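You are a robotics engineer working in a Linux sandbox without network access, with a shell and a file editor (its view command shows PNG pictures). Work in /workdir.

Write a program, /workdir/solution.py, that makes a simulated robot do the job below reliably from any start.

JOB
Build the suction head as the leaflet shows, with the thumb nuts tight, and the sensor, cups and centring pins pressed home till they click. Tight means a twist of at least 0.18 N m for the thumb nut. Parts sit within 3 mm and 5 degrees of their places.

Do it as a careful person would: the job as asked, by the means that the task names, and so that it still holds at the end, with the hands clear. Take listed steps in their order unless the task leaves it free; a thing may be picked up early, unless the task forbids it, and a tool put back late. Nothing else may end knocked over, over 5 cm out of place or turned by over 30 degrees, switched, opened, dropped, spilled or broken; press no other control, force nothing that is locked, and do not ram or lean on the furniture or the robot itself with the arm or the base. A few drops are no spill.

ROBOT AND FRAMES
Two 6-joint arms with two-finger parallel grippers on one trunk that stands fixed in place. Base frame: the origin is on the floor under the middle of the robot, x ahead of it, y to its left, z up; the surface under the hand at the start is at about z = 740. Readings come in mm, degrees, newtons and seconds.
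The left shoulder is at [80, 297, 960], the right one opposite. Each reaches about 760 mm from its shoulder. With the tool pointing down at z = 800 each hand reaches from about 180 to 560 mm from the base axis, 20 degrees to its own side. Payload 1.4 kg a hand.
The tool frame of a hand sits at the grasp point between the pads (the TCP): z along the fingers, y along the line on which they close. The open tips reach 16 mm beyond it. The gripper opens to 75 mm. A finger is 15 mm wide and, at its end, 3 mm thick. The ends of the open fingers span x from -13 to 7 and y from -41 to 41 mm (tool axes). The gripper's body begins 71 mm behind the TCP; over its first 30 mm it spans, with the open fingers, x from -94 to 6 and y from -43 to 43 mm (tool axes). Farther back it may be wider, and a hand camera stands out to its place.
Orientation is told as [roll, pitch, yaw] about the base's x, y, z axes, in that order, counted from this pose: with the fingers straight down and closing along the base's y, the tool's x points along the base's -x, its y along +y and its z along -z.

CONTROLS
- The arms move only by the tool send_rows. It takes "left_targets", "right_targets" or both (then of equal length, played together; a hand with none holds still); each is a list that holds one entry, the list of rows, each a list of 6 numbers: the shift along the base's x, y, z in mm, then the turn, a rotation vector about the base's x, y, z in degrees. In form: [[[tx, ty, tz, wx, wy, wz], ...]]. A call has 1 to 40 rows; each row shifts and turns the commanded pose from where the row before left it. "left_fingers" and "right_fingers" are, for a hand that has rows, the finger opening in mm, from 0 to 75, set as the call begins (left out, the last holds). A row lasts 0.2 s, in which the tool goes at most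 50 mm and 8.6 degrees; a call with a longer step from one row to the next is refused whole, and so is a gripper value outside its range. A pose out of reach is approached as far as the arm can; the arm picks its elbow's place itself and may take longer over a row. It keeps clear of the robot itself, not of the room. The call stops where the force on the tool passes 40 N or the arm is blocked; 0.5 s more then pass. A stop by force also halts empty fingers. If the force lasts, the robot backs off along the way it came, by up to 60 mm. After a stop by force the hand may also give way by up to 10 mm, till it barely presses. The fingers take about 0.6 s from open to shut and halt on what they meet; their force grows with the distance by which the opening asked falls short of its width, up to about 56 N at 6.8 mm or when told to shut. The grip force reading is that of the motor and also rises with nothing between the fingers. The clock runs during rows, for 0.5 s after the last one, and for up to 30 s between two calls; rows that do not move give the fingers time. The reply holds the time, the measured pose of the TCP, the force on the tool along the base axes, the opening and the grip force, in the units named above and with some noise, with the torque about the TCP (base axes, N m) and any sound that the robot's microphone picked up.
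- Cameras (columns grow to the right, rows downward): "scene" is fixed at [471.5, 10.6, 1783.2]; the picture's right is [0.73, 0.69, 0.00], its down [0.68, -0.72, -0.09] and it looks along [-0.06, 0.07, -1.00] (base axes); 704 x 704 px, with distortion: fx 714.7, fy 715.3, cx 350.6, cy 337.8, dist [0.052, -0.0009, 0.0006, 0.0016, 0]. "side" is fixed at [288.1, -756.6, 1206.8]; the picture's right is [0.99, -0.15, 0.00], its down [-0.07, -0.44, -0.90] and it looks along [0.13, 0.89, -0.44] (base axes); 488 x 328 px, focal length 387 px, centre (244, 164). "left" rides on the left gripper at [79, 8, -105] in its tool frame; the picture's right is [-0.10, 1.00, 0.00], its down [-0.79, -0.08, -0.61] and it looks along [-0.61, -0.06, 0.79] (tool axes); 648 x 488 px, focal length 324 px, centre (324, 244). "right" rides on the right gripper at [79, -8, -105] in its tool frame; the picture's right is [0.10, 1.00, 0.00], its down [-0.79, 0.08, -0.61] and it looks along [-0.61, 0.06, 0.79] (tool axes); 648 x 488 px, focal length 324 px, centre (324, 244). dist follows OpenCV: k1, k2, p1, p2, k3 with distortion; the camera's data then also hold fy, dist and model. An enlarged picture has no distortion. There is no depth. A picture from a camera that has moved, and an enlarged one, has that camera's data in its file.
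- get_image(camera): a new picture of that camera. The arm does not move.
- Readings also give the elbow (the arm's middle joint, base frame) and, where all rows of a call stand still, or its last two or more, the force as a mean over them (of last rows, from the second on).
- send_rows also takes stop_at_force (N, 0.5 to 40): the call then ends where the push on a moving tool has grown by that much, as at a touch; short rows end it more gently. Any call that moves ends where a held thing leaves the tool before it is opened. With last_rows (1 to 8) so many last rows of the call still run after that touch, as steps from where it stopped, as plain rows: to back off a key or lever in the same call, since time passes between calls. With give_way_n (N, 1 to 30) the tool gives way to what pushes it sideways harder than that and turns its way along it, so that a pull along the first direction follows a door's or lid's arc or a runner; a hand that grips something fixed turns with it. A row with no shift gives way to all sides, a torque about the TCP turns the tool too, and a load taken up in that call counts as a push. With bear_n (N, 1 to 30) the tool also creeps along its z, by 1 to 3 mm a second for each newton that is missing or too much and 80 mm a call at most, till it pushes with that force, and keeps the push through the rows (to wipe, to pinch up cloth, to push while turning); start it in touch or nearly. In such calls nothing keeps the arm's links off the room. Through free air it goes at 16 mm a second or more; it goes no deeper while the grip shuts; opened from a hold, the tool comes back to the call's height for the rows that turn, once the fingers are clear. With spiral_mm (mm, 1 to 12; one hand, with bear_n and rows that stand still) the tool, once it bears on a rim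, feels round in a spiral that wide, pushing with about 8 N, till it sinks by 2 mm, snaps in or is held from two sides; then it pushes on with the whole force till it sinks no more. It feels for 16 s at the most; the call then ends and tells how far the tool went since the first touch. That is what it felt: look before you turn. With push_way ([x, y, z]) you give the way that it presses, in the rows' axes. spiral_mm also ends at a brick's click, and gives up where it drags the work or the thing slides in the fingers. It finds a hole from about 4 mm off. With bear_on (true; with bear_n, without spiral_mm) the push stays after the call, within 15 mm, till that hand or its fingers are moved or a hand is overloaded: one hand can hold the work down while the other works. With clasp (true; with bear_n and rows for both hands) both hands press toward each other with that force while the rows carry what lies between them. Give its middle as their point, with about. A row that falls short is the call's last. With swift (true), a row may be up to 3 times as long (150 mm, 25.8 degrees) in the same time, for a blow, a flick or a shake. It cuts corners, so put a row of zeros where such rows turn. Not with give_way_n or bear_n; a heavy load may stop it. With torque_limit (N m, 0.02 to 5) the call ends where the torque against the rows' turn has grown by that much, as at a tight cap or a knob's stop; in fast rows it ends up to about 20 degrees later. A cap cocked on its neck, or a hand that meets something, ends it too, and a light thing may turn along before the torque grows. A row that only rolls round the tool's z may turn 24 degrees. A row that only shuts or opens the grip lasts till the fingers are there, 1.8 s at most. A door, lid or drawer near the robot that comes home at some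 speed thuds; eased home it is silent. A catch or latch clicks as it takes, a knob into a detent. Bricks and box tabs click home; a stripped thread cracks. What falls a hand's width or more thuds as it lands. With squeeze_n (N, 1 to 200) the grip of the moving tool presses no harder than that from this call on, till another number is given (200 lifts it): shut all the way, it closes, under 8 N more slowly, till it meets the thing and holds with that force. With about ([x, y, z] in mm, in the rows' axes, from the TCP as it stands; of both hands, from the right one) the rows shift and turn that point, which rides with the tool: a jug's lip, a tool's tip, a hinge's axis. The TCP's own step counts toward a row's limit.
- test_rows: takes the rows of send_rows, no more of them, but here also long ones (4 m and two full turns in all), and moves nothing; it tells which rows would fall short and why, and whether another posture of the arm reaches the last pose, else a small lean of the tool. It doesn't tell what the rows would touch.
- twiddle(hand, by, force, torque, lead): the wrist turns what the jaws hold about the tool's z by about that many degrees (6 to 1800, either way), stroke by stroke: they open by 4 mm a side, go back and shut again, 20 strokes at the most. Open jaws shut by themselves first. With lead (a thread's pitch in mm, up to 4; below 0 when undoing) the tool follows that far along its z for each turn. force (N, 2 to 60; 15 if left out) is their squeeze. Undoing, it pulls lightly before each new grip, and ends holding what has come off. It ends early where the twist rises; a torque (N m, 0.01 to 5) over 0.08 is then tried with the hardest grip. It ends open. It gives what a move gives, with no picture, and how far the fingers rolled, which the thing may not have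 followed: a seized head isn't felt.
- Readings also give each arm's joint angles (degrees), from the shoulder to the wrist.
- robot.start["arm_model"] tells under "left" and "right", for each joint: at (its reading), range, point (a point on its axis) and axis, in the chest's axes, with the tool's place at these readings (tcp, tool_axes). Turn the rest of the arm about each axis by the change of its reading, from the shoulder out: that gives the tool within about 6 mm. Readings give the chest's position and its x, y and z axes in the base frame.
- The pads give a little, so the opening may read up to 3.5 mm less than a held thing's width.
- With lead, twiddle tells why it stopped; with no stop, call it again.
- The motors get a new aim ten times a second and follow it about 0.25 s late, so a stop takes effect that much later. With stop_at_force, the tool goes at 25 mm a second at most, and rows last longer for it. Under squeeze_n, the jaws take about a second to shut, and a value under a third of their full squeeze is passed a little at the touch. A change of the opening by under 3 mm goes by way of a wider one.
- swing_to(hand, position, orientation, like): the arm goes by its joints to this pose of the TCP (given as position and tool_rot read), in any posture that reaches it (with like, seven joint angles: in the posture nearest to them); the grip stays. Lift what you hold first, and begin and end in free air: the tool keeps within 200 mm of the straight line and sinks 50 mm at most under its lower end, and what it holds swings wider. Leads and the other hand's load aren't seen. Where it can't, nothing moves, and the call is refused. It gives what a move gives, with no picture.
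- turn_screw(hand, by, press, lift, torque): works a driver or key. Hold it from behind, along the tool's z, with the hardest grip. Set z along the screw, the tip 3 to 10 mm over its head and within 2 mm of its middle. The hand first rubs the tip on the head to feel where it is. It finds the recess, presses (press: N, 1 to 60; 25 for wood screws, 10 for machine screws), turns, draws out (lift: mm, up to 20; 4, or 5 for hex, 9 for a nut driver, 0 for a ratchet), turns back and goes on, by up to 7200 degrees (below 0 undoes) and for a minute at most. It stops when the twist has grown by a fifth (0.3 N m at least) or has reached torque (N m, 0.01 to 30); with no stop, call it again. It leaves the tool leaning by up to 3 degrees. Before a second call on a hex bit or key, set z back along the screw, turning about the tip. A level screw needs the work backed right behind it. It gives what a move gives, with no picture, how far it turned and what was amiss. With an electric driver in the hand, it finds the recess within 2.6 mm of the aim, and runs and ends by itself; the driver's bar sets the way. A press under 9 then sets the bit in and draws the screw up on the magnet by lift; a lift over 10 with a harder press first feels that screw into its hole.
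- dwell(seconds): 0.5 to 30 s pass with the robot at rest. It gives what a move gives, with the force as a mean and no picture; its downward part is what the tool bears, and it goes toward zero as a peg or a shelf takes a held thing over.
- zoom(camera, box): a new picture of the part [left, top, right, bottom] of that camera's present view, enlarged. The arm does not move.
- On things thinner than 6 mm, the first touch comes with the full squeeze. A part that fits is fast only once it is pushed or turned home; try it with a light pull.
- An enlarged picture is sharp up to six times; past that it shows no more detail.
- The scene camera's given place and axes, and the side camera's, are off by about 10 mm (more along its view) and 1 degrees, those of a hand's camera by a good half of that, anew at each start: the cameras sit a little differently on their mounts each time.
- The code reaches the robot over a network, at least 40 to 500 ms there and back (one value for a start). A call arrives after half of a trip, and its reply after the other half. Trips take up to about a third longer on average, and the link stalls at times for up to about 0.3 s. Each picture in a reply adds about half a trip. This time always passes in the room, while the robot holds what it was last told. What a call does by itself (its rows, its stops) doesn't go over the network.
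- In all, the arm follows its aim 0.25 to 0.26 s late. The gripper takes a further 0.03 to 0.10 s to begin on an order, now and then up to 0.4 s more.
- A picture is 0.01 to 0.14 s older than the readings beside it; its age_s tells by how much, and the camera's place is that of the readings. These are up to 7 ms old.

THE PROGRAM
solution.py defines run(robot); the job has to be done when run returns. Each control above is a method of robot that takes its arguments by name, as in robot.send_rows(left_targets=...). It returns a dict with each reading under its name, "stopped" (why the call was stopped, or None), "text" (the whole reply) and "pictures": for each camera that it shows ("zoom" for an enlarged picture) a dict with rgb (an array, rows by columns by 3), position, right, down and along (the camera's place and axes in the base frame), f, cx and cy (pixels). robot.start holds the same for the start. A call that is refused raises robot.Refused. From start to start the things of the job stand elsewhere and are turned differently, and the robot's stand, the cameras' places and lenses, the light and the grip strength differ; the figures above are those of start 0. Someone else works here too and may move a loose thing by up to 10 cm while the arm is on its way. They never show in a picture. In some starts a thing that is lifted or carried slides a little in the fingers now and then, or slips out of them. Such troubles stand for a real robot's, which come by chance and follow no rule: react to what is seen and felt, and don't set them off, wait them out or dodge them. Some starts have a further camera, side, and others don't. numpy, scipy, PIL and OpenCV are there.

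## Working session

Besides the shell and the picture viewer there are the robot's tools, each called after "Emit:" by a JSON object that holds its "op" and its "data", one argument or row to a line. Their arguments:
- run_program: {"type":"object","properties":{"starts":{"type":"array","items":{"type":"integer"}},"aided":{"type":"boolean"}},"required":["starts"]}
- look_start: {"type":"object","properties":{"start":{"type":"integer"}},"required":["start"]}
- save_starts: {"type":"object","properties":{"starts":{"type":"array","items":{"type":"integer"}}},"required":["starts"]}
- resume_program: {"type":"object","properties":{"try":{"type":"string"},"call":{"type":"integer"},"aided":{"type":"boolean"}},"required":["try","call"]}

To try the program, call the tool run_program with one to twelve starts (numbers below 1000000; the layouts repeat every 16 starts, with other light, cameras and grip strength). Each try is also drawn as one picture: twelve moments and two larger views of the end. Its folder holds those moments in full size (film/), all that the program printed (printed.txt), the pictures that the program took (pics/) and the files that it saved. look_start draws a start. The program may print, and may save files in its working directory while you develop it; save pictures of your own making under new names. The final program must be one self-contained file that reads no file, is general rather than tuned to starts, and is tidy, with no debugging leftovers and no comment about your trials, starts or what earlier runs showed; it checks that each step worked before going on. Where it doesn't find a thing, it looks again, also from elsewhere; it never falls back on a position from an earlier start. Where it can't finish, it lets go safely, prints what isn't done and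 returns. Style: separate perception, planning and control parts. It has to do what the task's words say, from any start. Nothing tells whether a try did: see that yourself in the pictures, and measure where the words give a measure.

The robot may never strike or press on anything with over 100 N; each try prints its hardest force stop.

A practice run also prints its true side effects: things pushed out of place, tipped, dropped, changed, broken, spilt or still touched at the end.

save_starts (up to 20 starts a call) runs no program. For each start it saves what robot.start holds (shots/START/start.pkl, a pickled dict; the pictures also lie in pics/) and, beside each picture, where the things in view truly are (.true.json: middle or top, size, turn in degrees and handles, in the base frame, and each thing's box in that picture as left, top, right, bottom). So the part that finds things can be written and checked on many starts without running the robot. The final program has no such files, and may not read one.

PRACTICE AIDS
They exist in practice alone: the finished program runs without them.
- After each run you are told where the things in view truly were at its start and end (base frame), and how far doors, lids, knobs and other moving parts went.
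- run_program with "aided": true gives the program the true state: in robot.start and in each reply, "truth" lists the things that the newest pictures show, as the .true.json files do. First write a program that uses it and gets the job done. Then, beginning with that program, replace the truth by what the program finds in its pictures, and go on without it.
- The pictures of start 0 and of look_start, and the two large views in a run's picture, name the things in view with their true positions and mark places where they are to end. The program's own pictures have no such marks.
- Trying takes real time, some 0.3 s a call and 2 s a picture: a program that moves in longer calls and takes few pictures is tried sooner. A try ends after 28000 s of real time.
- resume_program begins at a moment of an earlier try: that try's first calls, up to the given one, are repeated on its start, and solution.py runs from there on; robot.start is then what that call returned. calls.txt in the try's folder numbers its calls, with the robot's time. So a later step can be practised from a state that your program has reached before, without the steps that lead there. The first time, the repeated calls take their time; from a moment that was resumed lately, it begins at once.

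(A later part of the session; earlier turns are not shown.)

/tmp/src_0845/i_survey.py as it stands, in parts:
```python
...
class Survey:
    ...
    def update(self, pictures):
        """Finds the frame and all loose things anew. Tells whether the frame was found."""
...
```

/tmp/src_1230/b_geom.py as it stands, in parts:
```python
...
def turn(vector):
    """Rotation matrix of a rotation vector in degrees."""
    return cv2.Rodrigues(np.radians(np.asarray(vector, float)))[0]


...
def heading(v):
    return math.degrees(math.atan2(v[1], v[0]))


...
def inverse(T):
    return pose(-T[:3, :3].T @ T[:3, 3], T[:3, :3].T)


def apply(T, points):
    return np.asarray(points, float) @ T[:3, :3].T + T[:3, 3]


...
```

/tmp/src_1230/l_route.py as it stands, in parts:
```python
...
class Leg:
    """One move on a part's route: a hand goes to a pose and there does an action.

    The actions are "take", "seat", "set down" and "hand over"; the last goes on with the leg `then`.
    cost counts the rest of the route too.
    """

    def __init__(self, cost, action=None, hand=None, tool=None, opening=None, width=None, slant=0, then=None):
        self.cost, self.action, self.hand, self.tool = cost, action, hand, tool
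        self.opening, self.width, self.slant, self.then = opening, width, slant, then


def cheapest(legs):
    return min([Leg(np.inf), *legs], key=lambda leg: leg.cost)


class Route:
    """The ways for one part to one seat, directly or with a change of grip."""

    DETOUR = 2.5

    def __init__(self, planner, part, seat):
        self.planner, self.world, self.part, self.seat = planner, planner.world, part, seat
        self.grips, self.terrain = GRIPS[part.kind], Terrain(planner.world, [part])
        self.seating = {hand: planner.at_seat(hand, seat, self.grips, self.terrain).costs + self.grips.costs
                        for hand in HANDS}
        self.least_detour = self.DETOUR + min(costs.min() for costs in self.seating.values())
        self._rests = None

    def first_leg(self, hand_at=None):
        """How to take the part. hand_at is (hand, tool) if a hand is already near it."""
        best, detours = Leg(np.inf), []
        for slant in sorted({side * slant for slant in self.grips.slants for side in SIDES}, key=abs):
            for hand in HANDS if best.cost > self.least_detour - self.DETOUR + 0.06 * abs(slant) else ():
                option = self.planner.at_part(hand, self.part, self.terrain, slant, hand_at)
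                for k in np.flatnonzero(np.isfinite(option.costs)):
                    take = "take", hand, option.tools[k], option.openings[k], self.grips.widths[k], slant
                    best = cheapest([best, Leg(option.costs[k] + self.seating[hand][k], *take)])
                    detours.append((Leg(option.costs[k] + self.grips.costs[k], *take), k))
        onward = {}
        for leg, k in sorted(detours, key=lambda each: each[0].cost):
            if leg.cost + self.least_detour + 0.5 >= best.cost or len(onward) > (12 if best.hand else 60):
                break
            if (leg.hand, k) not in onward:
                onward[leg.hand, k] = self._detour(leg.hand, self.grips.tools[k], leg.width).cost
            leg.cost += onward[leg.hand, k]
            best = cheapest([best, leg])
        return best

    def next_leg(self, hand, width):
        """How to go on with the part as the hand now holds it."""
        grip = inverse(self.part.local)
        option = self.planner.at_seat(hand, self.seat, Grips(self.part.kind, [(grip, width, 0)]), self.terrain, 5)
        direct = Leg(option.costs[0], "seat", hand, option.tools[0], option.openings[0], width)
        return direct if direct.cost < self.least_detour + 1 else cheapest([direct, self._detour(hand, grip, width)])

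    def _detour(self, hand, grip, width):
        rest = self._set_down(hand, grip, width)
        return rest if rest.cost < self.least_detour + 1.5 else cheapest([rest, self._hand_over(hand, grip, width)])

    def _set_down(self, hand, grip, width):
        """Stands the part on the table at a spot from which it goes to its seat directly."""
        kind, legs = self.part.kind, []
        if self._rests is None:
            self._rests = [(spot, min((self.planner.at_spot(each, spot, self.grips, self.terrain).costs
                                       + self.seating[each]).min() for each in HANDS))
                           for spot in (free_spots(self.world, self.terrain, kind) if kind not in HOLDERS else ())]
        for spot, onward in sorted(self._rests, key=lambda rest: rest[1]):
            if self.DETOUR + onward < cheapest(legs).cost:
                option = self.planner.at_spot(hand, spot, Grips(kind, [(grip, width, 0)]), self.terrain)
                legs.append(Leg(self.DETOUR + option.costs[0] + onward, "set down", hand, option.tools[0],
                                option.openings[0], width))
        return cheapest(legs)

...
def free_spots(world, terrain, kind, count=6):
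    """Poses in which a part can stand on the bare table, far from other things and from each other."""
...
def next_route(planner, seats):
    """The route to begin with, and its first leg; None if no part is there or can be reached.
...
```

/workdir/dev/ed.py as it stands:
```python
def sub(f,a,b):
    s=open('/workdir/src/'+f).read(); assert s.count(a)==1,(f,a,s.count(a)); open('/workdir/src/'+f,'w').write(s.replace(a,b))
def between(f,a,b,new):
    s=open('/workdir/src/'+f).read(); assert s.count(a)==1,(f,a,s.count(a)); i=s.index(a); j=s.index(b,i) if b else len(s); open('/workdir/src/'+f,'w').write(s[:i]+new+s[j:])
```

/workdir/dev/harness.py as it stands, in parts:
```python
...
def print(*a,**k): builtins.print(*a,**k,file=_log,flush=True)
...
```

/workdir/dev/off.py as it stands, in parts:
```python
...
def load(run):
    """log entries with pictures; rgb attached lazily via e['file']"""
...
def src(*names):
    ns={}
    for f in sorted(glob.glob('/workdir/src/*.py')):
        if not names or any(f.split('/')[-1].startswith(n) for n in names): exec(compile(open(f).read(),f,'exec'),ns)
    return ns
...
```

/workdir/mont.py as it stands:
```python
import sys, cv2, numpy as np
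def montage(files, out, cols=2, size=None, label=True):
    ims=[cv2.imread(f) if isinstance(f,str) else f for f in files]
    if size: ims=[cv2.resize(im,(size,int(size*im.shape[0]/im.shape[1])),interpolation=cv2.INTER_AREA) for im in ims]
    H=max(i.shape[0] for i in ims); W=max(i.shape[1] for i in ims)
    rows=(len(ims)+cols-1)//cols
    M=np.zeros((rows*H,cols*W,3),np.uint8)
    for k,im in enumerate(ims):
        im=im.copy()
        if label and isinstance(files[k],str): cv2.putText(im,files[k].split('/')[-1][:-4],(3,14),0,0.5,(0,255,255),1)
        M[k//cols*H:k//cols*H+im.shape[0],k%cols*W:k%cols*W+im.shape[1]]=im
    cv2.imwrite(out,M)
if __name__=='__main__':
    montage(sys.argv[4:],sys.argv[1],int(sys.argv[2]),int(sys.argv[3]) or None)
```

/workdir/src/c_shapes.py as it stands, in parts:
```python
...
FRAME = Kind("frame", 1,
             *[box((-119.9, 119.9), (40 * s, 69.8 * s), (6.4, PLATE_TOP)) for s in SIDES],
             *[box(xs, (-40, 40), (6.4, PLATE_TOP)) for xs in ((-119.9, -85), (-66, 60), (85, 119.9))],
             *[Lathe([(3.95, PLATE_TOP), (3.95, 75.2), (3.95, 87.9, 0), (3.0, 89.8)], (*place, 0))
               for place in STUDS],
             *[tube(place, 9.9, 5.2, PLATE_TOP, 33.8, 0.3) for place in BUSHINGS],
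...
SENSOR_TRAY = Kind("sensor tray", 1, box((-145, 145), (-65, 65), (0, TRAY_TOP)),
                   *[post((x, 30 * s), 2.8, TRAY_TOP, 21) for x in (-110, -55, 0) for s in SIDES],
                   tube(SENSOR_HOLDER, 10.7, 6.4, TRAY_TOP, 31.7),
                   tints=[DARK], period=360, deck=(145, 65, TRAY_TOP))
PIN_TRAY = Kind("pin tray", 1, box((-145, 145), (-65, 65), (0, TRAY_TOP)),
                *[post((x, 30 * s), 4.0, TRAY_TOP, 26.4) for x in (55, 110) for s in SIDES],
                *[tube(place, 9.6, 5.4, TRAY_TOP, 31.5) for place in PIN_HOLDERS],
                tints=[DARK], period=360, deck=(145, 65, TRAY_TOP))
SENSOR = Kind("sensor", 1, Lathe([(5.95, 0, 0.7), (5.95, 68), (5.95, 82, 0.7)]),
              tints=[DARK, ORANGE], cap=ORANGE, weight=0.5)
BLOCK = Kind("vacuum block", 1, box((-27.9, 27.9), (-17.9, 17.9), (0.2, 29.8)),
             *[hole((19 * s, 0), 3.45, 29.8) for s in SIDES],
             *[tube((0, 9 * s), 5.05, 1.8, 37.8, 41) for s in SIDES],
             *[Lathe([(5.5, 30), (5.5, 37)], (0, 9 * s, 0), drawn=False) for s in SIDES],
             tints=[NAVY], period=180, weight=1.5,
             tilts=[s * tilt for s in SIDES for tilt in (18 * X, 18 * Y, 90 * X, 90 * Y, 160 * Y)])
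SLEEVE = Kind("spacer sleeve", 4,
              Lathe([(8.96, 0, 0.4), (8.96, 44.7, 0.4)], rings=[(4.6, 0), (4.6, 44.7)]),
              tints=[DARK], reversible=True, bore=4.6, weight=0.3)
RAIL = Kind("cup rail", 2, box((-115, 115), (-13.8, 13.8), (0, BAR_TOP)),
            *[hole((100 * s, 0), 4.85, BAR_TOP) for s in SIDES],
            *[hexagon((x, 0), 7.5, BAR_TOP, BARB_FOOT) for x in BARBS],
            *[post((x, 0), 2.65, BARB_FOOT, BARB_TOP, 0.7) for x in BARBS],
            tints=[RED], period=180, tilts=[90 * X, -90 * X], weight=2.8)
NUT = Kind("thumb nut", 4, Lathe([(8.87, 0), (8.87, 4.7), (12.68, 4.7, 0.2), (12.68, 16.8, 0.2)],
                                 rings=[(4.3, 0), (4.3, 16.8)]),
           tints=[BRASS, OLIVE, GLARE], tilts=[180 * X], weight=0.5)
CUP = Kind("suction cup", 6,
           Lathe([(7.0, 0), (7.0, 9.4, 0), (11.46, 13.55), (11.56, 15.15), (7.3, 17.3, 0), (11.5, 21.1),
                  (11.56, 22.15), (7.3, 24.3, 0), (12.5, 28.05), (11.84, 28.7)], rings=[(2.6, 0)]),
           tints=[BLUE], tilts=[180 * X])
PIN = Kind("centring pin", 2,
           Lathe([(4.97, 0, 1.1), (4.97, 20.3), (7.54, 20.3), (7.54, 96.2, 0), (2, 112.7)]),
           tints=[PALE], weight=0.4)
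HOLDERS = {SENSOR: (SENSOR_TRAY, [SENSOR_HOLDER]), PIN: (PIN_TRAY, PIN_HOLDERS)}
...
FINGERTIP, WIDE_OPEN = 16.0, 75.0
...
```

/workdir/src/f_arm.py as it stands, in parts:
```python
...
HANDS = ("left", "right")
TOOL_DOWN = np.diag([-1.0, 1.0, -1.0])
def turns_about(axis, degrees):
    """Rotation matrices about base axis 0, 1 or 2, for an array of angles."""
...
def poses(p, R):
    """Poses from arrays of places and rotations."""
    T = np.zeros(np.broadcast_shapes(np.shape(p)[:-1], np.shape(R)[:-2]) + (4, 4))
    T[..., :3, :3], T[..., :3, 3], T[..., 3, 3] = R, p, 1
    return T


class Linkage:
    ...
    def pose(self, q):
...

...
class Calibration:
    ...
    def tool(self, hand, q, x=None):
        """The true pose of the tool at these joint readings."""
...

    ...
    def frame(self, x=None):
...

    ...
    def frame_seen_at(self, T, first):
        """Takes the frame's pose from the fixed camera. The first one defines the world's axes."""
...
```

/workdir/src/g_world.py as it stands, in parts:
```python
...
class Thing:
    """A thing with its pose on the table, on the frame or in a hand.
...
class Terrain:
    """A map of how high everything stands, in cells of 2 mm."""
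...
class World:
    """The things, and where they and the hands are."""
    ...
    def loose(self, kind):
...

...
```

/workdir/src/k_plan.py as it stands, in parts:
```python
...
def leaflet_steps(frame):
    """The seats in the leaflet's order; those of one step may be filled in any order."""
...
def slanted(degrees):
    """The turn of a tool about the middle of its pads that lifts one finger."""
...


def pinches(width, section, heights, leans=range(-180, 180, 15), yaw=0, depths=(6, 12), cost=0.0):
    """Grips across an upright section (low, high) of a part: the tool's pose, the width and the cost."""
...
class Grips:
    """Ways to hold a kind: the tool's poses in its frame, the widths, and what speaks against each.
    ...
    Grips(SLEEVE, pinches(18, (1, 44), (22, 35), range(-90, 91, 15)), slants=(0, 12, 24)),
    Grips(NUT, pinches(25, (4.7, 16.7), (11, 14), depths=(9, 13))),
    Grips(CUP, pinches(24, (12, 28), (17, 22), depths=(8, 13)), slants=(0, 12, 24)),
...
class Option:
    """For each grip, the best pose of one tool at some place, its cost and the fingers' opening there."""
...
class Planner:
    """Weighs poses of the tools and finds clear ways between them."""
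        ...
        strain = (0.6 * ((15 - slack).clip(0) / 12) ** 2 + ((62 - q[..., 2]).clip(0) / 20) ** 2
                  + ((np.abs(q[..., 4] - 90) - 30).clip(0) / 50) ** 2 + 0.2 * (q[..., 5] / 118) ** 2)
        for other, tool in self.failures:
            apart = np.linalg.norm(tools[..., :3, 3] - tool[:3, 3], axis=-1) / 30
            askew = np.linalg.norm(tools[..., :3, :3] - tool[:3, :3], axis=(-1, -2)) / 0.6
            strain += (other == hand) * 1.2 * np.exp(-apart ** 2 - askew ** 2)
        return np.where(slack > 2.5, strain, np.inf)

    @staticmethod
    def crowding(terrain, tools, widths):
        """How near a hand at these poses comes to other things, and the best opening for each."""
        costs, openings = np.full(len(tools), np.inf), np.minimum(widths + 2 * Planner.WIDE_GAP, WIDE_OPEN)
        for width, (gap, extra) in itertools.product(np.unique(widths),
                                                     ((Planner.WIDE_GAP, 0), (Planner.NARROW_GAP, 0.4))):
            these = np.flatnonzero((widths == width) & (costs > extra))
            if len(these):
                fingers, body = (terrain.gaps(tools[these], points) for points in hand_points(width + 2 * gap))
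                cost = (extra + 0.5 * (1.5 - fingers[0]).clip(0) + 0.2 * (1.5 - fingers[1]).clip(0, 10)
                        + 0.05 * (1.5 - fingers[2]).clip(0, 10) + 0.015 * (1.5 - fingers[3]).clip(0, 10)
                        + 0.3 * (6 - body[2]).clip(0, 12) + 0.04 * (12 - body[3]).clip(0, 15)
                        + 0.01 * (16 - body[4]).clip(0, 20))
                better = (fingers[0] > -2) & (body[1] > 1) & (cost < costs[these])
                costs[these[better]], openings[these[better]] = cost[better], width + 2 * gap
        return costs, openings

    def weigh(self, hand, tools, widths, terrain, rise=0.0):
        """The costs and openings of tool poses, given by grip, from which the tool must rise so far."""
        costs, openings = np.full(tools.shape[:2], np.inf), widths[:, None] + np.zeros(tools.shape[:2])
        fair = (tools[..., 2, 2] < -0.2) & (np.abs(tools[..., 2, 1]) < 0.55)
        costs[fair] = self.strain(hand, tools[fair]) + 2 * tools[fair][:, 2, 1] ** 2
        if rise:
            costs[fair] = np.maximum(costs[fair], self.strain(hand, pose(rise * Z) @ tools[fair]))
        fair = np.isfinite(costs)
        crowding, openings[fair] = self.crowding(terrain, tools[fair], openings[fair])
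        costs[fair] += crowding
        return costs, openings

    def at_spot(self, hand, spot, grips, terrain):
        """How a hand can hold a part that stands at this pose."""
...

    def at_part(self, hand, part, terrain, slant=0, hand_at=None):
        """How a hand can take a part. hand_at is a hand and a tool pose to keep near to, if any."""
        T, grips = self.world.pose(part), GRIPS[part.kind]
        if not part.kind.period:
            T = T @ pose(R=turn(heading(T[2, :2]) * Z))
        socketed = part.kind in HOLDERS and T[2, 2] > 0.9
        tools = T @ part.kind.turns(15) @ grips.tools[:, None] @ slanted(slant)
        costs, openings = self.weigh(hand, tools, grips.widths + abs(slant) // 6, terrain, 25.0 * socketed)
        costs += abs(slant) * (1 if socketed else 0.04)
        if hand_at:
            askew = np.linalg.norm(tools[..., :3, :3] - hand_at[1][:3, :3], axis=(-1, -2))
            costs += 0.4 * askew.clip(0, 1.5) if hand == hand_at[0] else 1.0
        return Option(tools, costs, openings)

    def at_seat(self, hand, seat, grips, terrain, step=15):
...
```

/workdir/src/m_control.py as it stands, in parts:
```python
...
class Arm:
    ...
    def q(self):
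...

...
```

```bash
cd /workdir/dev && cat t_pl.py; cat t_pl3.py; cat ../src/f_arm.py
```

```text
from sv import *
import t_sv,time
np.set_printoptions(precision=1,suppress=True,linewidth=200)
def world(s):
    f=f'/tmp/w{s}.pkl'
    if not os.path.exists(f):
        W,S=t_sv.test(s,t_sv.pictures(f'007_start{s}')); pickle.dump((W.calibration.frame(),W.table_top,W.ground,[(t.kind.name,t.local) for t in W.things[1:]]),open(f,'wb'))
    F,top,gr,th=pickle.load(open(f,'rb')); W=World(None); W.calibration.frame_seen_at(F,True); W.table_top=top; W.ground=gr
    K={k.name:k for k in globals().values() if isinstance(k,Kind)}
    W.things+=[Thing(K[n],l,np.eye(6)) for n,l in th]; return W
import os
if __name__=='__main__':
  print([len(p) for p in hand_points(30)],{k.name:len(g.costs) for k,g in GRIPS.items()})
  for s in map(int,sys.argv[1:]):
    W=world(s); P=Planner(W); t=time.time(); out=[]
    for seats in leaflet_steps(W.frame):
        todo=list(seats)
        while todo:
            ter=Terrain(W); kinds={x.kind for x in todo}
            SE={(x,h):P.at_seat(h,x,GRIPS[x.kind],ter) for x in todo for h in HANDS}
            parts=[p for p in W.things if p.kind in kinds and p.carrier=='table']; PA={}
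            for p in parts:
                te=Terrain(W,[p]); PA.update({(p,h):P.at_part(h,p,te) for h in HANDS})
            C={(x,p):min(((SE[x,h].costs+PA[p,h].costs+GRIPS[x.kind].costs).min(),h[0]) for h in HANDS) for x in todo for p in parts if p.kind is x.kind}
            x=max(todo,key=lambda x:min(99,*[c[0] for (y,p),c in C.items() if y is x])); p=min((p for p in parts if p.kind is x.kind),key=lambda p:C[x,p][0])
            c=C[x,p]; out.append('%s:%s%.1f'%(x.kind.name.split()[-1][:2],c[1],c[0]) if c[0]<99 else '%s:[%.1f|%.1f]'%(x.kind.name.split()[-1][:2],min(PA[p,h].costs.min() for h in HANDS),min(SE[x,h].costs.min() for h in HANDS)))
            p.carrier='frame'; p.local=x.base.local@x.local; x.part=p; todo.remove(x)
    print(s%16,'%.0fs'%(time.time()-t),' '.join(out))
from t_pl import *
for s in map(int,sys.argv[1:]):
    W=world(s); P=Planner(W); t=time.time(); out=[]
    for seats in leaflet_steps(W.frame):
        todo=list(seats)
        while todo:
            route,leg=next_route(P,todo)
            if route is None:
                x=todo[0]; p=next(p for p in W.things if p.kind is x.kind and p.carrier=='table'); out.append('%s:NONE%s'%(x.kind.name.split()[-1][:2],p.local[:2,3].round()))
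            else:
                x,p=route.seat,route.part; W.hand_over(p,'table'); p.local=inverse(leg.tool@slanted(-leg.slant))@p.local; p.carrier=leg.hand; n=route.next_leg(leg.hand,leg.width)
                out.append('%s:%s%.1f%s'%(x.kind.name.split()[-1][:2],leg.hand[0],leg.cost,'' if n.action=='seat' else '('+str(n.action)+')')+('~%d'%leg.slant if leg.slant else '')+('@%d'%inverse(p.local)[0,3] if x.kind is RAIL else ''))
            p.carrier='frame'; p.local=x.base.local@x.local; x.part=p; todo.remove(x)
            if x.kind is NUT and route: out[-1]+='/%d'%P.stroke(leg.hand,p,0)[1]
    print(s%16,'%.0fs'%(time.time()-t),' '.join(out),flush=True)
# ======================================================================================
# The model of the arms: their linkage, and how far they truly are from where they read
# ======================================================================================

HANDS = ("left", "right")
TOOL_DOWN = np.diag([-1.0, 1.0, -1.0])


def turns_about(axis, degrees):
    """Rotation matrices about base axis 0, 1 or 2, for an array of angles."""
    c, s = np.cos(np.radians(degrees)), np.sin(np.radians(degrees))
    R = np.zeros(np.shape(c) + (3, 3))
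    i, j = (axis + 1) % 3, (axis + 2) % 3
    R[..., axis, axis], R[..., i, i], R[..., j, j], R[..., i, j], R[..., j, i] = 1, c, c, -s, s
    return R


def poses(p, R):
    """Poses from arrays of places and rotations."""
    T = np.zeros(np.broadcast_shapes(np.shape(p)[:-1], np.shape(R)[:-2]) + (4, 4))
    T[..., :3, :3], T[..., :3, 3], T[..., 3, 3] = R, p, 1
    return T


class Linkage:
    """The six joints of one arm. All methods also take arrays of joint sets or poses."""

    LOW = np.array([-148.0, -88, 24, -88, 2, -118])
    HIGH = np.array([173.0, 118, 175, 88, 178, 118])
    OFFSET, UPPER, FORE, BEND, NECK = 20.0, 264.0, 252.25, 13.76, 73.9
    TO_TCP = np.array([44.0, 0, 166.3])

    def __init__(self, hand):
        self.mirror = 1 if hand == "right" else -1
        self.shoulder = np.array([60.0, -300 * self.mirror, 960])

    def chain(self, q):
        """The places of the shoulder, the elbow and the two wrist joints."""
        swing = np.radians(self.mirror * q[..., :1])
        out = np.cos(swing) * X + np.sin(swing) * Y
        pitches = np.radians(np.cumsum(q[..., 1:4], -1) - (0, self.BEND, 0))[..., None]
        links = (np.sin(pitches) * out[..., None, :] + np.cos(pitches) * Z) \
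            * np.array([[self.UPPER], [self.FORE], [self.NECK]])
        first = (self.shoulder + self.OFFSET * out)[..., None, :]
        return np.cumsum(np.concatenate([first, links], -2), -2)

    def pose(self, q):
        R = (turns_about(2, self.mirror * q[..., 0]) @ turns_about(1, q[..., 1:4].sum(-1) - 180)
             @ turns_about(0, self.mirror * (90 - q[..., 4]))
             @ turns_about(2, -self.mirror * q[..., 5]) @ TOOL_DOWN)
        return poses(self.chain(q)[..., 3, :] + R @ self.TO_TCP, R)

    def joints(self, T):
        """The joints for a pose; not a number where it is too far."""
        wrist = T[..., :3, 3] - T[..., :3, :3] @ self.TO_TCP - self.shoulder
        swing = np.degrees(np.arctan2(wrist[..., 1], wrist[..., 0]))
        M = turns_about(2, -swing) @ T[..., :3, :3] @ TOOL_DOWN
        pitch = np.arctan2(M[..., 0, 2], M[..., 2, 2]) + math.pi
        out = np.hypot(wrist[..., 0], wrist[..., 1]) - self.OFFSET - self.NECK * np.sin(pitch)
        up = wrist[..., 2] - self.NECK * np.cos(pitch)
        cosine = (out ** 2 + up ** 2 - self.UPPER ** 2 - self.FORE ** 2) / (2 * self.UPPER * self.FORE)
        elbow = np.arccos(np.where(np.abs(cosine) < 1, cosine, np.nan))
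        lift = np.arctan2(out, up) - np.arctan2(self.FORE * np.sin(elbow),
                                                self.UPPER + self.FORE * np.cos(elbow))
        yaw = np.arcsin(np.clip(M[..., 1, 2], -1, 1))
        roll = np.arctan2(M[..., 1, 0], M[..., 1, 1])
        q = np.degrees(np.stack([self.mirror * np.radians(swing), lift, elbow, pitch - lift - elbow,
                                 self.mirror * yaw, -self.mirror * roll], -1))
        return q + (0, 0, self.BEND, -self.BEND, 90, 0)

    def within_range(self, q):
        return np.clip(q, self.LOW + 0.2, self.HIGH - 0.2)

    def slack(self, q):
        """How many degrees the joints are inside their ranges."""
        return np.nan_to_num(np.minimum(q - self.LOW, self.HIGH - q).min(-1), nan=-90)


class Calibration:
    """A Kalman filter over the errors of both arms and the place of the frame.

    For each arm it holds the joints' offsets and sag, the error of the hand camera's mount and a
    remainder that is forgotten as the arm moves on. It learns from every sight of the frame.
    """

    BASE, FRAME_PLACE = slice(0, 6), slice(6, 9)
    JOINTS, TOOL, MOUNT, REST = slice(0, 9), slice(9, 15), slice(15, 21), slice(21, 27)
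    REST_SPREAD = np.array([0.8, 0.8, 0.8, 0.2, 0.2, 0.2])
    PIVOT = np.array([450.0, 0, 740])

    def __init__(self):
        self.links = {hand: Linkage(hand) for hand in HANDS}
        self.frame_at_first = np.eye(4)
        per_arm = np.r_[[2.5] * 6, [1.0] * 3, [1.0] * 3, [0.3] * 3, [5.0] * 3, [0.4] * 3,
                        self.REST_SPREAD]
        spread = np.r_[20, 20, 8, 0.3, 0.3, 1.2, [0.01] * 3, per_arm, per_arm]
        self.x, self.P = np.zeros(len(spread)), np.diag(spread ** 2)
        self.own = {hand: 9 + 27 * k + np.arange(27) for k, hand in enumerate(HANDS)}

    def _parts(self, hand, x):
        own = x[self.own[hand]]
        before = nudged(np.eye(4), x[self.BASE], self.PIVOT)
        after = nudged(np.eye(4), own[self.TOOL] + own[self.REST])
        return before, own[self.JOINTS], after

    def _bend(self, hand, q, errors):
        """How far the links stand from the joints' readings."""
        chain = self.links[hand].chain(q)
        out = np.linalg.norm((chain - chain[..., 3:, :])[..., :2], axis=-1)
        pitch = np.radians(q[..., 1:4].sum(-1))
        loads = np.stack([out[..., 0] / 400 - 1, out[..., 1] / 250 - 1, np.sin(pitch)], -1)
        return errors[:6] + (loads * errors[6:]) @ np.eye(6)[1:4]

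    def tool(self, hand, q, x=None):
        """The true pose of the tool at these joint readings."""
        before, errors, after = self._parts(hand, self.x if x is None else x)
        return before @ self.links[hand].pose(q + self._bend(hand, q, errors)) @ after

    def joints(self, hand, T):
        """The joint readings at which the tool truly has this pose."""
        before, errors, after = self._parts(hand, self.x)
        links = self.links[hand].joints(inverse(before) @ T @ inverse(after))
        return links - self._bend(hand, links - self._bend(hand, links, errors), errors)

    def mount(self, hand, x=None):
        """The pose of the hand camera in the tool frame."""
        s = self.links[hand].mirror
        right, along = unit([0.0972 * s, 0.9953, 0]), unit([-0.6096, 0.0595 * s, 0.7905])
        down = unit(np.cross(along, right))
        nominal = pose([79.3, -7.75 * s, -104.6], np.c_[np.cross(down, along), down, along])
        return nudged(nominal, (self.x if x is None else x)[self.own[hand]][self.MOUNT])

    def camera(self, hand, q, x=None):
        return self.tool(hand, q, x) @ self.mount(hand, x)

    def frame(self, x=None):
        dx, dy, yaw = (self.x if x is None else x)[self.FRAME_PLACE]
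        return nudged(self.frame_at_first, np.array([dx, dy, 0, 0, 0, yaw]))

    def _slopes(self, seen, about):
        """How the pose seen(x) changes with the state, as steps about a point."""
        T = seen(self.x)
        return np.array([step_between(T, seen(self.x + 1e-3 * d), about) / 1e-3
                         for d in np.eye(len(self.x))]).T

    def expect(self, seen, about):
        """The covariance of the pose seen(x), which is one as a camera sees it."""
        H = self._slopes(seen, about)
        return H @ self.P @ H.T

    def learn(self, seen, sighting, floor):
        """Takes in a sighting of the pose seen(x); floor is the covariance it can't get under."""
        noise = np.linalg.inv(sighting.information + 1e-6 * np.eye(6)) + floor
        before = self.x.copy()
        for _ in range(2):
            H = self._slopes(seen, sighting.about)
            back = step_between(sighting.T, seen(self.x), sighting.about)
            gain = self.P @ H.T @ np.linalg.inv(H @ self.P @ H.T + noise)
            self.x = before + gain @ (H @ (self.x - before) - back)
        self.P -= gain @ H @ self.P
        self.P = (self.P + self.P.T) / 2

    def arm_moved(self, hand, degrees):
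        keep = 0.9 * math.exp(-degrees / 60)
        rest = self.own[hand][self.REST]
        self.x[rest] *= keep
        self.P[rest] *= keep
        self.P[:, rest] *= keep
        self.P[rest, rest] += (1 - keep ** 2) * self.REST_SPREAD ** 2

    def frame_disturbed(self, shift, yaw):
        at = np.arange(len(self.x))[self.FRAME_PLACE]
        self.P[at, at] += np.array([shift, shift, yaw]) ** 2

    def frame_seen_at(self, T, first):
        """Takes the frame's pose from the fixed camera. The first one defines the world's axes."""
        if first or np.abs(step_between(self.frame(), T)).max() > 1.0:
            at = np.arange(len(self.x))[self.FRAME_PLACE]
            self.frame_at_first, self.x[at], self.P[at], self.P[:, at] = T, 0, 0, 0
            self.frame_disturbed(*((0.01, 0.01) if first else (0.7, 0.3)))
```

```bash
cd /workdir/dev && mkdir -p lay && cp /tmp/lay*.pkl lay/ && cat > t_dry.py <<'E'
from off import *
import time
np.set_printoptions(precision=1,suppress=True,linewidth=200)
G=src(); G['print']=lambda *a,**k:None; globals().update({k:v for k,v in G.items() if k[0]!='_' and k not in('load','print')})
KINDS={k.name:k for k in (FRAME,SENSOR_TRAY,PIN_TRAY,SENSOR,BLOCK,SLEEVE,RAIL,NUT,CUP,PIN)}
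def world(s):
    d=pickle.load(open(f'lay/lay{s}.pkl','rb')); W=World(None); W.calibration.frame_seen_at(d['first'],True); W.ground,W.table_top=d['ground'],d['top']
    W.things+=[Thing(KINDS[k],l,o,c) for k,l,o,c in d['things'][1:]]; return W
def hold(W,p,leg):
    p.local=inverse(leg.tool@slanted(-leg.slant))@p.local; p.carrier=leg.hand
def dry(W):
    P=Planner(W); out=[]
    for seats in leaflet_steps(W.frame):
        todo=list(seats)
        while todo:
            route,leg=next_route(P,todo)
            if route is None:
                x=todo[0]; p=next(p for p in W.things if p.kind is x.kind and p.carrier=='table'); out.append('%s:NONE%s'%(x.kind.name.split()[-1][:2],p.local[:2,3].round()))
            else:
                x,p=route.seat,route.part; hold(W,p,leg); n=route.next_leg(leg.hand,leg.width)
                out.append('%s:%s%.1f%s'%(x.kind.name.split()[-1][:2],leg.hand[0],leg.cost,'' if n.action=='seat' else '('+str(n.action)+')')+('~%d'%leg.slant if leg.slant else ''))
            p.carrier='frame'; p.local=x.base.local@x.local; x.part=p; todo.remove(x)
    return ' '.join(out)
if __name__=='__main__':
  for s in map(int,sys.argv[1:]):
    t=time.time(); o=dry(world(s)); print(s,'%.0fs'%(time.time()-t),o,flush=True)
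E
(python3 t_dry.py 0 1 2 3 4 5 6 7 > /tmp/a.txt &  python3 t_dry.py 8 9 10 11 12 13 14 15 > /tmp/b.txt; wait); cat /tmp/a.txt /tmp/b.txt
```

```text
0 34s bl:r1.1 se:r0.1 sl:l0.3 sl:l0.2 sl:l0.2 sl:l0.1 ra:l0.5 ra:r0.2 nu:l0.8 nu:l0.5 nu:l0.4 nu:l0.3 cu:l0.1 cu:r0.1 cu:r0.1 cu:l0.1 cu:r0.1 cu:r0.0 pi:l0.0 pi:l0.0
1 32s bl:r0.9~12 se:r0.0 sl:l0.9 sl:l0.3 sl:l0.2 sl:l0.2 ra:l0.9~12 ra:l0.3 nu:l1.5 nu:l1.2 nu:l0.5 nu:l0.2 cu:l0.1 cu:r0.1 cu:r0.1 cu:r0.1 cu:r0.5 cu:r0.1 pi:l0.1 pi:l0.0
2 19s se:r0.0 bl:r1.6~-12 sl:l0.5 sl:l0.3 sl:l0.2 sl:r0.2 ra:r0.7 ra:l0.3 nu:l0.7 nu:r0.6 nu:l0.6 nu:l0.2 cu:l0.1 cu:l0.1 cu:r0.1 cu:r0.1 cu:r0.1 cu:r0.1 pi:l0.1 pi:l0.0
3 11s bl:r0.2 se:r0.1 sl:l0.8 sl:r0.8 sl:l0.1 sl:l0.3 ra:r1.6 ra:r0.1 nu:l1.9 nu:l1.0 nu:l0.9 nu:r0.4 cu:r0.8 cu:r0.1 cu:r0.1 cu:r0.1 cu:r0.1 cu:r0.0 pi:r0.1 pi:l0.0
4 19s bl:l1.0 se:r0.1 sl:l6.6~24 sl:l1.0 sl:l0.3 sl:l0.2 ra:l0.7~12 ra:l0.3 nu:l0.9 nu:l0.4 nu:l0.2 nu:l0.2 cu:l3.9(hand over) cu:l0.3 cu:l0.2 cu:r0.1 cu:r0.1 cu:l0.1 pi:l0.0 pi:l0.0
5 14s bl:r0.1 se:r0.0 sl:l5.6(hand over) sl:l0.4 sl:l0.2 sl:l0.1 ra:l0.9 ra:l0.1 nu:r0.8 nu:l0.6 nu:l0.2 nu:l0.2 cu:r0.2 cu:r0.2 cu:r0.1 cu:l0.1 cu:r0.1 cu:r0.1 pi:l0.1 pi:l0.0
6 13s bl:r2.3~-12 se:r0.1 sl:l0.5 sl:l0.4 sl:r0.3 sl:l0.1 ra:r1.6~-12 ra:r0.1 nu:l2.1 nu:r1.0 nu:l0.9 nu:l0.5 cu:r0.2 cu:r0.2 cu:r0.2 cu:r0.1 cu:r0.1 cu:r0.1 pi:l0.1 pi:l0.0
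7 20s bl:r1.0 se:r0.1 sl:l0.5 sl:l0.5 sl:r0.3 sl:l0.3 ra:l5.7 ra:r0.1 nu:l2.4 nu:l1.6 nu:r0.2 nu:NONE[708. 275.] cu:r4.3(hand over) cu:r1.3 cu:r1.0 cu:r0.3 cu:r0.1 cu:r0.1 pi:l0.6 pi:l0.1
8 46s bl:r0.3 se:r0.0 sl:l0.3 sl:l0.2 sl:l0.1 sl:r0.1 ra:r0.7 ra:l0.5 nu:l1.7~-12 nu:r0.7 nu:l0.4 nu:l0.2 cu:r4.0(None) cu:l0.1 cu:r0.1 cu:r0.1 cu:r0.1 cu:r0.1 pi:l0.1 pi:l0.0
9 31s bl:l0.1 se:r0.1 sl:l0.3 sl:l0.3 sl:l0.3 sl:l0.2 ra:l0.3 ra:l0.2 nu:l0.9 nu:l0.7 nu:l0.5 nu:l0.2 cu:r0.3 cu:r0.3 cu:r0.2 cu:r0.2 cu:l0.1 cu:l0.1 pi:l0.0 pi:l0.0Traceback (most recent call last):
  File "/workdir/dev/t_dry.py", line 26, in <module>
    t=time.time(); o=dry(world(s)); print(s,'%.0fs'%(time.time()-t),o,flush=True)
                         ~~~~~^^^
  File "/workdir/dev/t_dry.py", line 7, in world
    d=pickle.load(open(f'lay/lay{s}.pkl','rb')); W=World(None); W.calibration.frame_seen_at(d['first'],True); W.ground,W.table_top=d['ground'],d['top']
                  ~~~~^^^^^^^^^^^^^^^^^^^^^^^^
FileNotFoundError: [Errno 2] No such file or directory: 'lay/lay10.pkl'
```

```bash
cd /workdir/runs && grep -c "LEG hand over" 020*/log.txt | tr '\n' ' '; grep -c "LEG set down" 020*/log.txt| tr '\n' ' '; for s in 85 87 88; do echo; echo == $s; grep -E "^ROUTE|LEG|^SEAT|TROUBLE|  find suction" 020_start$s/log.txt | grep -B3 -A4 -E "LEG (hand over|set down|None)" | cut -c1-170| head -30; done; grep "find suction" 020_start8[478]/log.txt | cut -c1-150 | head -30
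```

```text
020_start80/log.txt:0 020_start81/log.txt:0 020_start82/log.txt:0 020_start83/log.txt:0 020_start84/log.txt:1 020_start85/log.txt:1 020_start86/log.txt:0 020_start87/log.txt:1 020_start88/log.txt:0 020_start89/log.txt:0 020_start80/log.txt:0 020_start81/log.txt:0 020_start82/log.txt:0 020_start83/log.txt:1 020_start84/log.txt:0 020_start85/log.txt:0 020_start86/log.txt:0 020_start87/log.txt:0 020_start88/log.txt:0 020_start89/log.txt:0 
== 85
 LEG seat 0.0 118.2
SEAT sensor 0.6 True snap 140
ROUTE spacer sleeve [638.9 329.8 748.1] [100.  55.  14.] left 11.0 139.9
 LEG hand over 4.0 162.1
 LEG seat 0.1 191.3
TROUBLE 131 Trouble('the spacer sleeve sits askew')
 LEG None inf 256.7
ROUTE spacer sleeve [ 354.8 -287.8  749.4] [100. -55.  14.] right 0.7 271.9
 LEG seat 0.4 303.6
SEAT spacer sleeve 0.8 True  391
ROUTE spacer sleeve [390.1 292.  752.1] [100.  55.  14.] left 0.7 390.7

== 87
SEAT suction cup 1.7 True snap 2218
ROUTE suction cup [ 587.4 -404.   740.1] [55.   0.  23.7] right 0.1 2218.3
  find suction cup 0.8 400 [(0.23, 3), (0.37, 2), (0.99, 179), (0.16, 40), (0.12, 40), (0.13, 40), (0.13, 40)] was 2 off [ 0.7 -9.8  0.5]
 LEG hand over 3.9 2237.2
 LEG seat 0.0 2267.4
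TROUBLE 1098 Trouble('the suction cup does not go onto its seat')
 LEG seat 0.1 2439.0
TROUBLE 1184 Trouble('the suction cup does not go onto its seat')

== 88
020_start84/log.txt:  find suction cup 0.84 186 [(0.72, 1), (0.73, 1), (0.48, 17), (0.5, 16), (0.49, 17), (0.46, 17), (0.71, 1)] was 9 off [-1.8 -4.  
020_start87/log.txt:  find suction cup 0.7 453 [(0.87, 1), (0.86, 1), (-0.07, 58), (-0.03, 54), (-0.03, 74), (-0.08, 51), (-0.05, 66)] was 2 off [-1.7
020_start87/log.txt:  find suction cup 0.76 381 [(0.89, 1), (0.88, 1), (0.01, 52), (0.13, 45), (0.13, 41), (0.01, 54), (0.18, 40)] was 1 off [-2.6 -4.
020_start87/log.txt:  find suction cup 0.71 278 [(0.67, 2), (0.68, 1), (0.61, 30), (0.6, 30), (0.58, 29), (0.57, 25), (0.59, 26)] was 9 off [ 0.5 -0.4
020_start87/log.txt:  find suction cup 0.8 400 [(0.23, 3), (0.37, 2), (0.99, 179), (0.16, 40), (0.12, 40), (0.13, 40), (0.13, 40)] was 2 off [ 0.7 -9.
020_start87/log.txt:  find suction cup 0.74 361 [(0.78, 1), (0.85, 1), (0.33, 44), (0.3, 43), (0.33, 45), (0.32, 45), (0.35, 45)] was 1 off [-0.1 -1.6
020_start87/log.txt:  find suction cup 0.73 353 [(0.77, 1), (0.84, 1), (0.15, 40), (0.17, 33), (0.13, 31), (0.07, 31), (0.18, 44)] was 1 off [ 0.5 -2.
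020_start88/log.txt:  find suction cup 0.79 353 [(0.95, 1), (0.92, 1), (0.29, 46), (0.33, 45), (0.21, 34), (0.35, 45), (0.17, 45)] was 1 off [-1.7  1.
020_start88/log.txt:  find suction cup 0.78 435 [(0.99, 0), (0.97, 0), (0.07, 53), (0.04, 60), (0.08, 57), (-0.04, 58), (0.06, 53)] was 2 off [-2.2  3
020_start88/log.txt:  find suction cup 0.78 376 [(0.94, 0), (0.93, 0), (-0.02, 53), (0.0, 47), (0.01, 52), (0.03, 45), (0.03, 51)] was 1 off [-0.8  0.
020_start88/log.txt:  find suction cup 0.78 380 [(0.96, 0), (0.96, 0), (-0.04, 43), (0.96, 0), (-0.06, 48), (0.05, 52), (0.05, 53)] was 1 off [-0.7 -1
020_start88/log.txt:  find suction cup 0.49 283 [(0.39, 1), (0.32, 1), (0.3, 3), (0.05, 24), (0.14, 17), (0.09, 23), (0.14, 14)] was 2 off [ -0.4 -11.
020_start88/log.txt:  find suction cup 0.75 304 [(0.71, 1), (0.72, 1), (0.46, 23), (0.43, 26), (0.45, 29), (0.41, 29), (0.42, 21)] was 1 off [-0.1  0.
```

```bash
cd /workdir/dev && (python3 t_dry.py 11 12 13 > /tmp/a.txt &  python3 t_dry.py 14 15 > /tmp/b.txt; wait); cat /tmp/a.txt /tmp/b.txt; cat > t_hem.py <<'E'
from t_dry import *
for s,kind,xy in ((11,NUT,(471,164)),(11,NUT,(420,164)),(15,CUP,(408,-103)),(7,NUT,(708,275)),(4,SLEEVE,(500,470))):
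    W=world(s); P=Planner(W); p=min(W.loose(kind),key=lambda t:np.linalg.norm(t.local[:2,3]-xy)); print(s,kind.name,p.local[:3,3],p.local[:3,2].round(2).tolist(),apply(inverse(W.calibration.frame()),p.local[:3,3]))
    for k,seats in enumerate(leaflet_steps(W.frame)):
        te=Terrain(W,[p]); print('  before step',k,[(h[0],sl,round(float(P.at_part(h,p,te,sl).costs.min()),1)) for h in HANDS for sl in (0,12,-12,24,-24)])
        if seats[0].kind is kind: break
        for x in seats: q=W.loose(x.kind)[0]; q.carrier='frame'; q.local=x.base.local@x.local; x.part=q
E
python3 t_hem.py
```

```text
11 42s bl:r0.8 se:r0.1 sl:l5.0(hand over) sl:l0.3 sl:l0.2 sl:l0.2 ra:r3.2 ra:l0.1 nu:l5.7(hand over)~12 nu:l1.1 nu:l0.2 nu:NONE[470. 172.] cu:r0.7 cu:r0.1 cu:r0.1 cu:l0.1 cu:r0.1 cu:r0.1 pi:l0.1 pi:l0.0
12 32s bl:r0.3 se:r0.0 sl:l10.9(hand over)~-24 sl:l0.3 sl:l0.1 sl:l0.1 ra:l0.3 ra:l0.3 nu:l1.0 nu:l0.4 nu:l0.4 nu:l0.3 cu:r0.1 cu:l0.1 cu:l0.1 cu:r0.1 cu:r0.1 cu:r0.1 pi:l0.1 pi:l0.0
13 11s se:r0.1 bl:r1.4 sl:r2.7~24 sl:l0.4 sl:l0.3 sl:l0.2 ra:l2.1 ra:l0.1 nu:l4.5 nu:l1.2 nu:l0.7 nu:l0.2 cu:r0.8 cu:l0.2 cu:r0.1 cu:l0.1 cu:r0.1 cu:l0.1 pi:l0.1 pi:l0.0
14 30s bl:r2.2 se:r0.1 sl:l0.3 sl:l0.3 sl:l0.2 sl:l0.2 ra:l1.6~-12 ra:l0.0 nu:l1.3 nu:l1.1 nu:l0.4 nu:l0.4 cu:r1.0 cu:r0.4 cu:l0.3 cu:r0.2 cu:r0.1 cu:l0.1 pi:l0.1 pi:l0.0
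15 43s bl:r0.5 se:r0.0 sl:l0.3 sl:l0.2 sl:l0.1 sl:l0.1 ra:l0.3 ra:l0.0 nu:l1.0 nu:l0.6 nu:l0.5 nu:l0.4 cu:r7.2(None)~24 cu:r0.2 cu:r0.1 cu:r0.1 cu:r0.1 cu:r0.1 pi:l0.0 pi:l0.0
11 thumb nut [469.6 172.2 760.2] [0.03, -0.72, -0.7] [-138.1  -25.    20.2]
  before step 0 [('l', 0, inf), ('l', 12, inf), ('l', -12, inf), ('l', 24, 7.9), ('l', -24, 6.6), ('r', 0, inf), ('r', 12, inf), ('r', -12, inf), ('r', 24, inf), ('r', -24, inf)]
  before step 1 [('l', 0, inf), ('l', 12, inf), ('l', -12, inf), ('l', 24, 7.9), ('l', -24, 6.6), ('r', 0, inf), ('r', 12, inf), ('r', -12, inf), ('r', 24, inf), ('r', -24, inf)]
  before step 2 [('l', 0, inf), ('l', 12, inf), ('l', -12, inf), ('l', 24, 8.9), ('l', -24, 6.6), ('r', 0, inf), ('r', 12, inf), ('r', -12, inf), ('r', 24, inf), ('r', -24, inf)]
  before step 3 [('l', 0, inf), ('l', 12, inf), ('l', -12, inf), ('l', 24, inf), ('l', -24, 8.7), ('r', 0, inf), ('r', 12, inf), ('r', -12, inf), ('r', 24, inf), ('r', -24, inf)]
11 thumb nut [420.2 170.7 760.1] [0.04, -0.7, -0.71] [-136.8  -74.3   20.1]
  before step 0 [('l', 0, 1.7), ('l', 12, 1.0), ('l', -12, 1.5), ('l', 24, 2.5), ('l', -24, 1.2), ('r', 0, 4.9), ('r', 12, 9.8), ('r', -12, 5.3), ('r', 24, inf), ('r', -24, inf)]
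  before step 1 [('l', 0, 1.7), ('l', 12, 1.0), ('l', -12, 1.5), ('l', 24, 2.5), ('l', -24, 1.2), ('r', 0, 4.9), ('r', 12, 9.8), ('r', -12, 5.3), ('r', 24, inf), ('r', -24, inf)]
  before step 2 [('l', 0, 2.2), ('l', 12, 1.0), ('l', -12, 1.3), ('l', 24, 2.5), ('l', -24, 1.1), ('r', 0, 5.4), ('r', 12, inf), ('r', -12, 5.7), ('r', 24, inf), ('r', -24, inf)]
  before step 3 [('l', 0, 5.6), ('l', 12, 1.1), ('l', -12, 1.4), ('l', 24, 3.0), ('l', -24, 1.1), ('r', 0, inf), ('r', 12, inf), ('r', -12, inf), ('r', 24, inf), ('r', -24, inf)]
15 suction cup [ 409.1 -102.5  751.9] [-0.33, 0.94, 0.03] [158.8  32.2  11.9]
  before step 0 [('l', 0, 0.6), ('l', 12, 1.4), ('l', -12, 1.6), ('l', 24, 2.0), ('l', -24, 2.7), ('r', 0, 0.4), ('r', 12, 0.7), ('r', -12, 0.7), ('r', 24, 1.3), ('r', -24, 1.4)]
  before step 1 [('l', 0, 2.9), ('l', 12, 2.9), ('l', -12, 2.7), ('l', 24, 3.2), ('l', -24, 2.8), ('r', 0, 0.4), ('r', 12, 0.7), ('r', -12, 0.7), ('r', 24, 1.3), ('r', -24, 1.4)]
  before step 2 [('l', 0, 2.9), ('l', 12, 2.9), ('l', -12, 2.7), ('l', 24, 3.2), ('l', -24, 2.8), ('r', 0, 0.4), ('r', 12, 0.7), ('r', -12, 0.8), ('r', 24, 1.3), ('r', -24, 1.4)]
  before step 3 [('l', 0, 3.8), ('l', 12, 6.9), ('l', -12, 4.1), ('l', 24, 5.9), ('l', -24, 4.7), ('r', 0, 0.4), ('r', 12, 0.9), ('r', -12, 0.9), ('r', 24, 1.4), ('r', -24, 1.4)]
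  before step 4 [('l', 0, inf), ('l', 12, 9.3), ('l', -12, 4.7), ('l', 24, 6.0), ('l', -24, 4.9), ('r', 0, 0.4), ('r', 12, 1.0), ('r', -12, 0.9), ('r', 24, 2.0), ('r', -24, 1.4)]
7 thumb nut [708.4 275.  742.8] [0.38, 0.05, 0.92] [-324.   192.8    2.8]
  before step 0 [('l', 0, inf), ('l', 12, inf), ('l', -12, 4.1), ('l', 24, 3.5), ('l', -24, 2.5), ('r', 0, inf), ('r', 12, inf), ('r', -12, inf), ('r', 24, inf), ('r', -24, inf)]
  before step 1 [('l', 0, inf), ('l', 12, inf), ('l', -12, 4.1), ('l', 24, 3.5), ('l', -24, 2.5), ('r', 0, inf), ('r', 12, inf), ('r', -12, inf), ('r', 24, inf), ('r', -24, inf)]
  before step 2 [('l', 0, inf), ('l', 12, inf), ('l', -12, 4.1), ('l', 24, 3.5), ('l', -24, 2.5), ('r', 0, inf), ('r', 12, inf), ('r', -12, inf), ('r', 24, inf), ('r', -24, inf)]
  before step 3 [('l', 0, inf), ('l', 12, inf), ('l', -12, 4.1), ('l', 24, 3.5), ('l', -24, 2.5), ('r', 0, inf), ('r', 12, inf), ('r', -12, inf), ('r', 24, inf), ('r', -24, inf)]
4 spacer sleeve [501.9 482.  748.6] [0.0, -1.0, -0.0] [-345.4   41.6    8.6]
  before step 0 [('l', 0, 0.1), ('l', 12, 0.7), ('l', -12, 0.6), ('l', 24, 1.4), ('l', -24, 1.1), ('r', 0, inf), ('r', 12, inf), ('r', -12, inf), ('r', 24, inf), ('r', -24, inf)]
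  before step 1 [('l', 0, 0.1), ('l', 12, 0.7), ('l', -12, 0.6), ('l', 24, 1.4), ('l', -24, 1.1), ('r', 0, inf), ('r', 12, inf), ('r', -12, inf), ('r', 24, inf), ('r', -24, inf)]
```

```bash
cd /workdir/dev && python3 - <<'E'
from ed import *
sub('l_route.py','''    The actions are "take", "seat", "set down" and "hand over"; the last goes on with the leg `then`.
    cost counts the rest of the route too.''','''    The actions are "take", "snatch", "seat", "set down" and "hand over"; the last goes on with the
    leg `then`. cost counts the rest of the route too.''')
sub('l_route.py','''            best = cheapest([best, leg])
        return best

    def next_leg(self, hand, width):
        """How to go on with the part as the hand now holds it."""
        grip = inverse(self.part.local)
''','''            best = cheapest([best, leg])
        return best if best.cost < self.least_detour + self.SNATCH else cheapest([best, self._snatch(hand_at)])

    def _snatch(self, hand_at):
        """Gets hold of the part in any way, to lay it down where there is more room."""
        T, shape = self.world.pose(self.part), self.part.kind.shape
        yaws, leans, slants = np.mgrid[-180:180:15, -30:61:15, -24:25:12].reshape(3, -1)
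        R = turns_about(2, yaws) @ turns_about(1, -leans) @ turns_about(0, slants) @ TOOL_DOWN
        across = R[..., 1] @ T[:3, :3]
        widths = 2 * np.ceil(np.abs((shape.corners - shape.middle) @ across.T).max(0))
        pads = np.array([pose((x, 0, -depth)) for x in (-2, 1, 4) for depth in (9, 13)])
        tools, legs = poses(apply(T, shape.middle), R)[:, None] @ pads, []
        for hand in HANDS:
            costs, openings = self.planner.weigh(hand, tools, widths, self.terrain)
            costs += (4 * np.abs(across[:, 2]) * np.hypot(*across.T[:2]) + 0.02 * np.abs(slants))[:, None]
            costs[widths > WIDE_OPEN - 2 * Planner.WIDE_GAP] = np.inf
            costs += Planner.detour(hand, tools, hand_at) + self.least_detour + self.SNATCH
            best = np.unravel_index(costs.argmin(), costs.shape)
            legs.append(Leg(costs[best], "snatch", hand, tools[best], openings[best], widths[best[0]]))
        return cheapest(legs)

    def next_leg(self, hand, width):
        """How to go on with the part as the hand now holds it."""
        grip = inverse(self.part.local)
        if not self.part.kind.period:
            grip = pose(R=turn((90 - heading(grip[:3, 1])) * Z)) @ grip
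''')
sub('l_route.py','    DETOUR = 2.5\n','    DETOUR, SNATCH = 2.5, 3.5\n')
between('l_route.py','    def _set_down(self, hand, grip, width):','        for spot, onward in sorted(','''    def _rest_poses(self):
        """Poses in which the part can stand or lie on the bare table, each with what speaks against it."""
        kind = self.part.kind
        spots = list(free_spots(self.world, self.terrain, kind))
        yield from ((spot, 0.0) for spot in spots if kind not in HOLDERS)
        lying = pose(kind.shape.corners[:, 0].max() * Z, turn(90 * Y)) @ pose(-kind.shape.middle)
        for spot, yaw in itertools.product(spots[:3], () if kind.period else range(0, 360, 45)):
            yield spot @ pose(R=turn(yaw * Z)) @ lying, 0.6

    def _set_down(self, hand, grip, width):
        """Puts the part on the table in a pose from which it goes to its seat directly."""
        kind, legs = self.part.kind, []
        if self._rests is None:
            self._rests = [(spot, cost + min((self.planner.at_spot(each, spot, self.grips, self.terrain).costs
                                              + self.seating[each]).min() for each in HANDS))
                           for spot, cost in self._rest_poses()]
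''')
sub('k_plan.py','''        costs += abs(slant) * (1 if socketed else 0.04)
        if hand_at:
            askew = np.linalg.norm(tools[..., :3, :3] - hand_at[1][:3, :3], axis=(-1, -2))
            costs += 0.4 * askew.clip(0, 1.5) if hand == hand_at[0] else 1.0
        return Option(tools, costs, openings)
''','''        costs += abs(slant) * (1 if socketed else 0.04) + self.change(hand, tools, hand_at)
        return Option(tools, costs, openings)
''')
sub('k_plan.py','''    def weigh(self, hand, tools, widths, terrain, rise=0.0):''','''    @staticmethod
    def change(hand, tools, hand_at):
        """The cost of going over to these poses from hand_at, a hand and a tool pose, if there is one."""
        if not hand_at or hand != hand_at[0]:
            return 1.0 if hand_at else 0.0
        return 0.4 * np.linalg.norm(tools[..., :3, :3] - hand_at[1][:3, :3], axis=(-1, -2)).clip(0, 1.5)

    def weigh(self, hand, tools, widths, terrain, rise=0.0):''')
sub('l_route.py','Planner.detour(','Planner.change(')
sub('k_plan.py','Grips(NUT, pinches(25, (4.7, 16.7), (11, 14), depths=(9, 13))),','Grips(NUT, pinches(25, (4.7, 16.7), (11, 14), depths=(9, 13)), slants=(0, 12, 24)),')
E
sed -i "s/x,p=route.seat,route.part; hold(W,p,leg); n=route.next_leg(leg.hand,leg.width)/x,p=route.seat,route.part; hold(W,p,leg); n=route.next_leg(leg.hand,leg.width) if leg.action=='take' else leg/; s/'('+str(n.action)+')')/'('+str(n.action)+(' lying' if n.action=='set down' and abs((n.tool@p.local)[2,2])<.5 else '')+')')/; s/out.append('%s:%s%.1f%s'/(leg.cost>2 or n.action!='seat') and out.append('%s:%s%.1f%s'/" t_dry.py
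(python3 t_dry.py 4 5 7 8 > /tmp/a.txt &  python3 t_dry.py 11 12 13 14 15 > /tmp/b.txt; wait); cat /tmp/a.txt /tmp/b.txt
```

```text
4 45s sl:l6.4(snatch) cu:l3.9(hand over)
5 36s sl:l5.6(hand over)
7 47s ra:l5.7 nu:l9.7(snatch) nu:l2.4 cu:r4.3(hand over)
8 49s cu:r4.0(hand over)
11 42s sl:l5.0(hand over) ra:r3.2 nu:l13.6(hand over)~-24 nu:l5.4(hand over)~-24
12 38s sl:l9.6(snatch)
13 30s sl:r2.7~24 ra:l2.1 nu:l4.5
14 26s bl:r2.2
15 41s cu:r5.3(set down lying)
```

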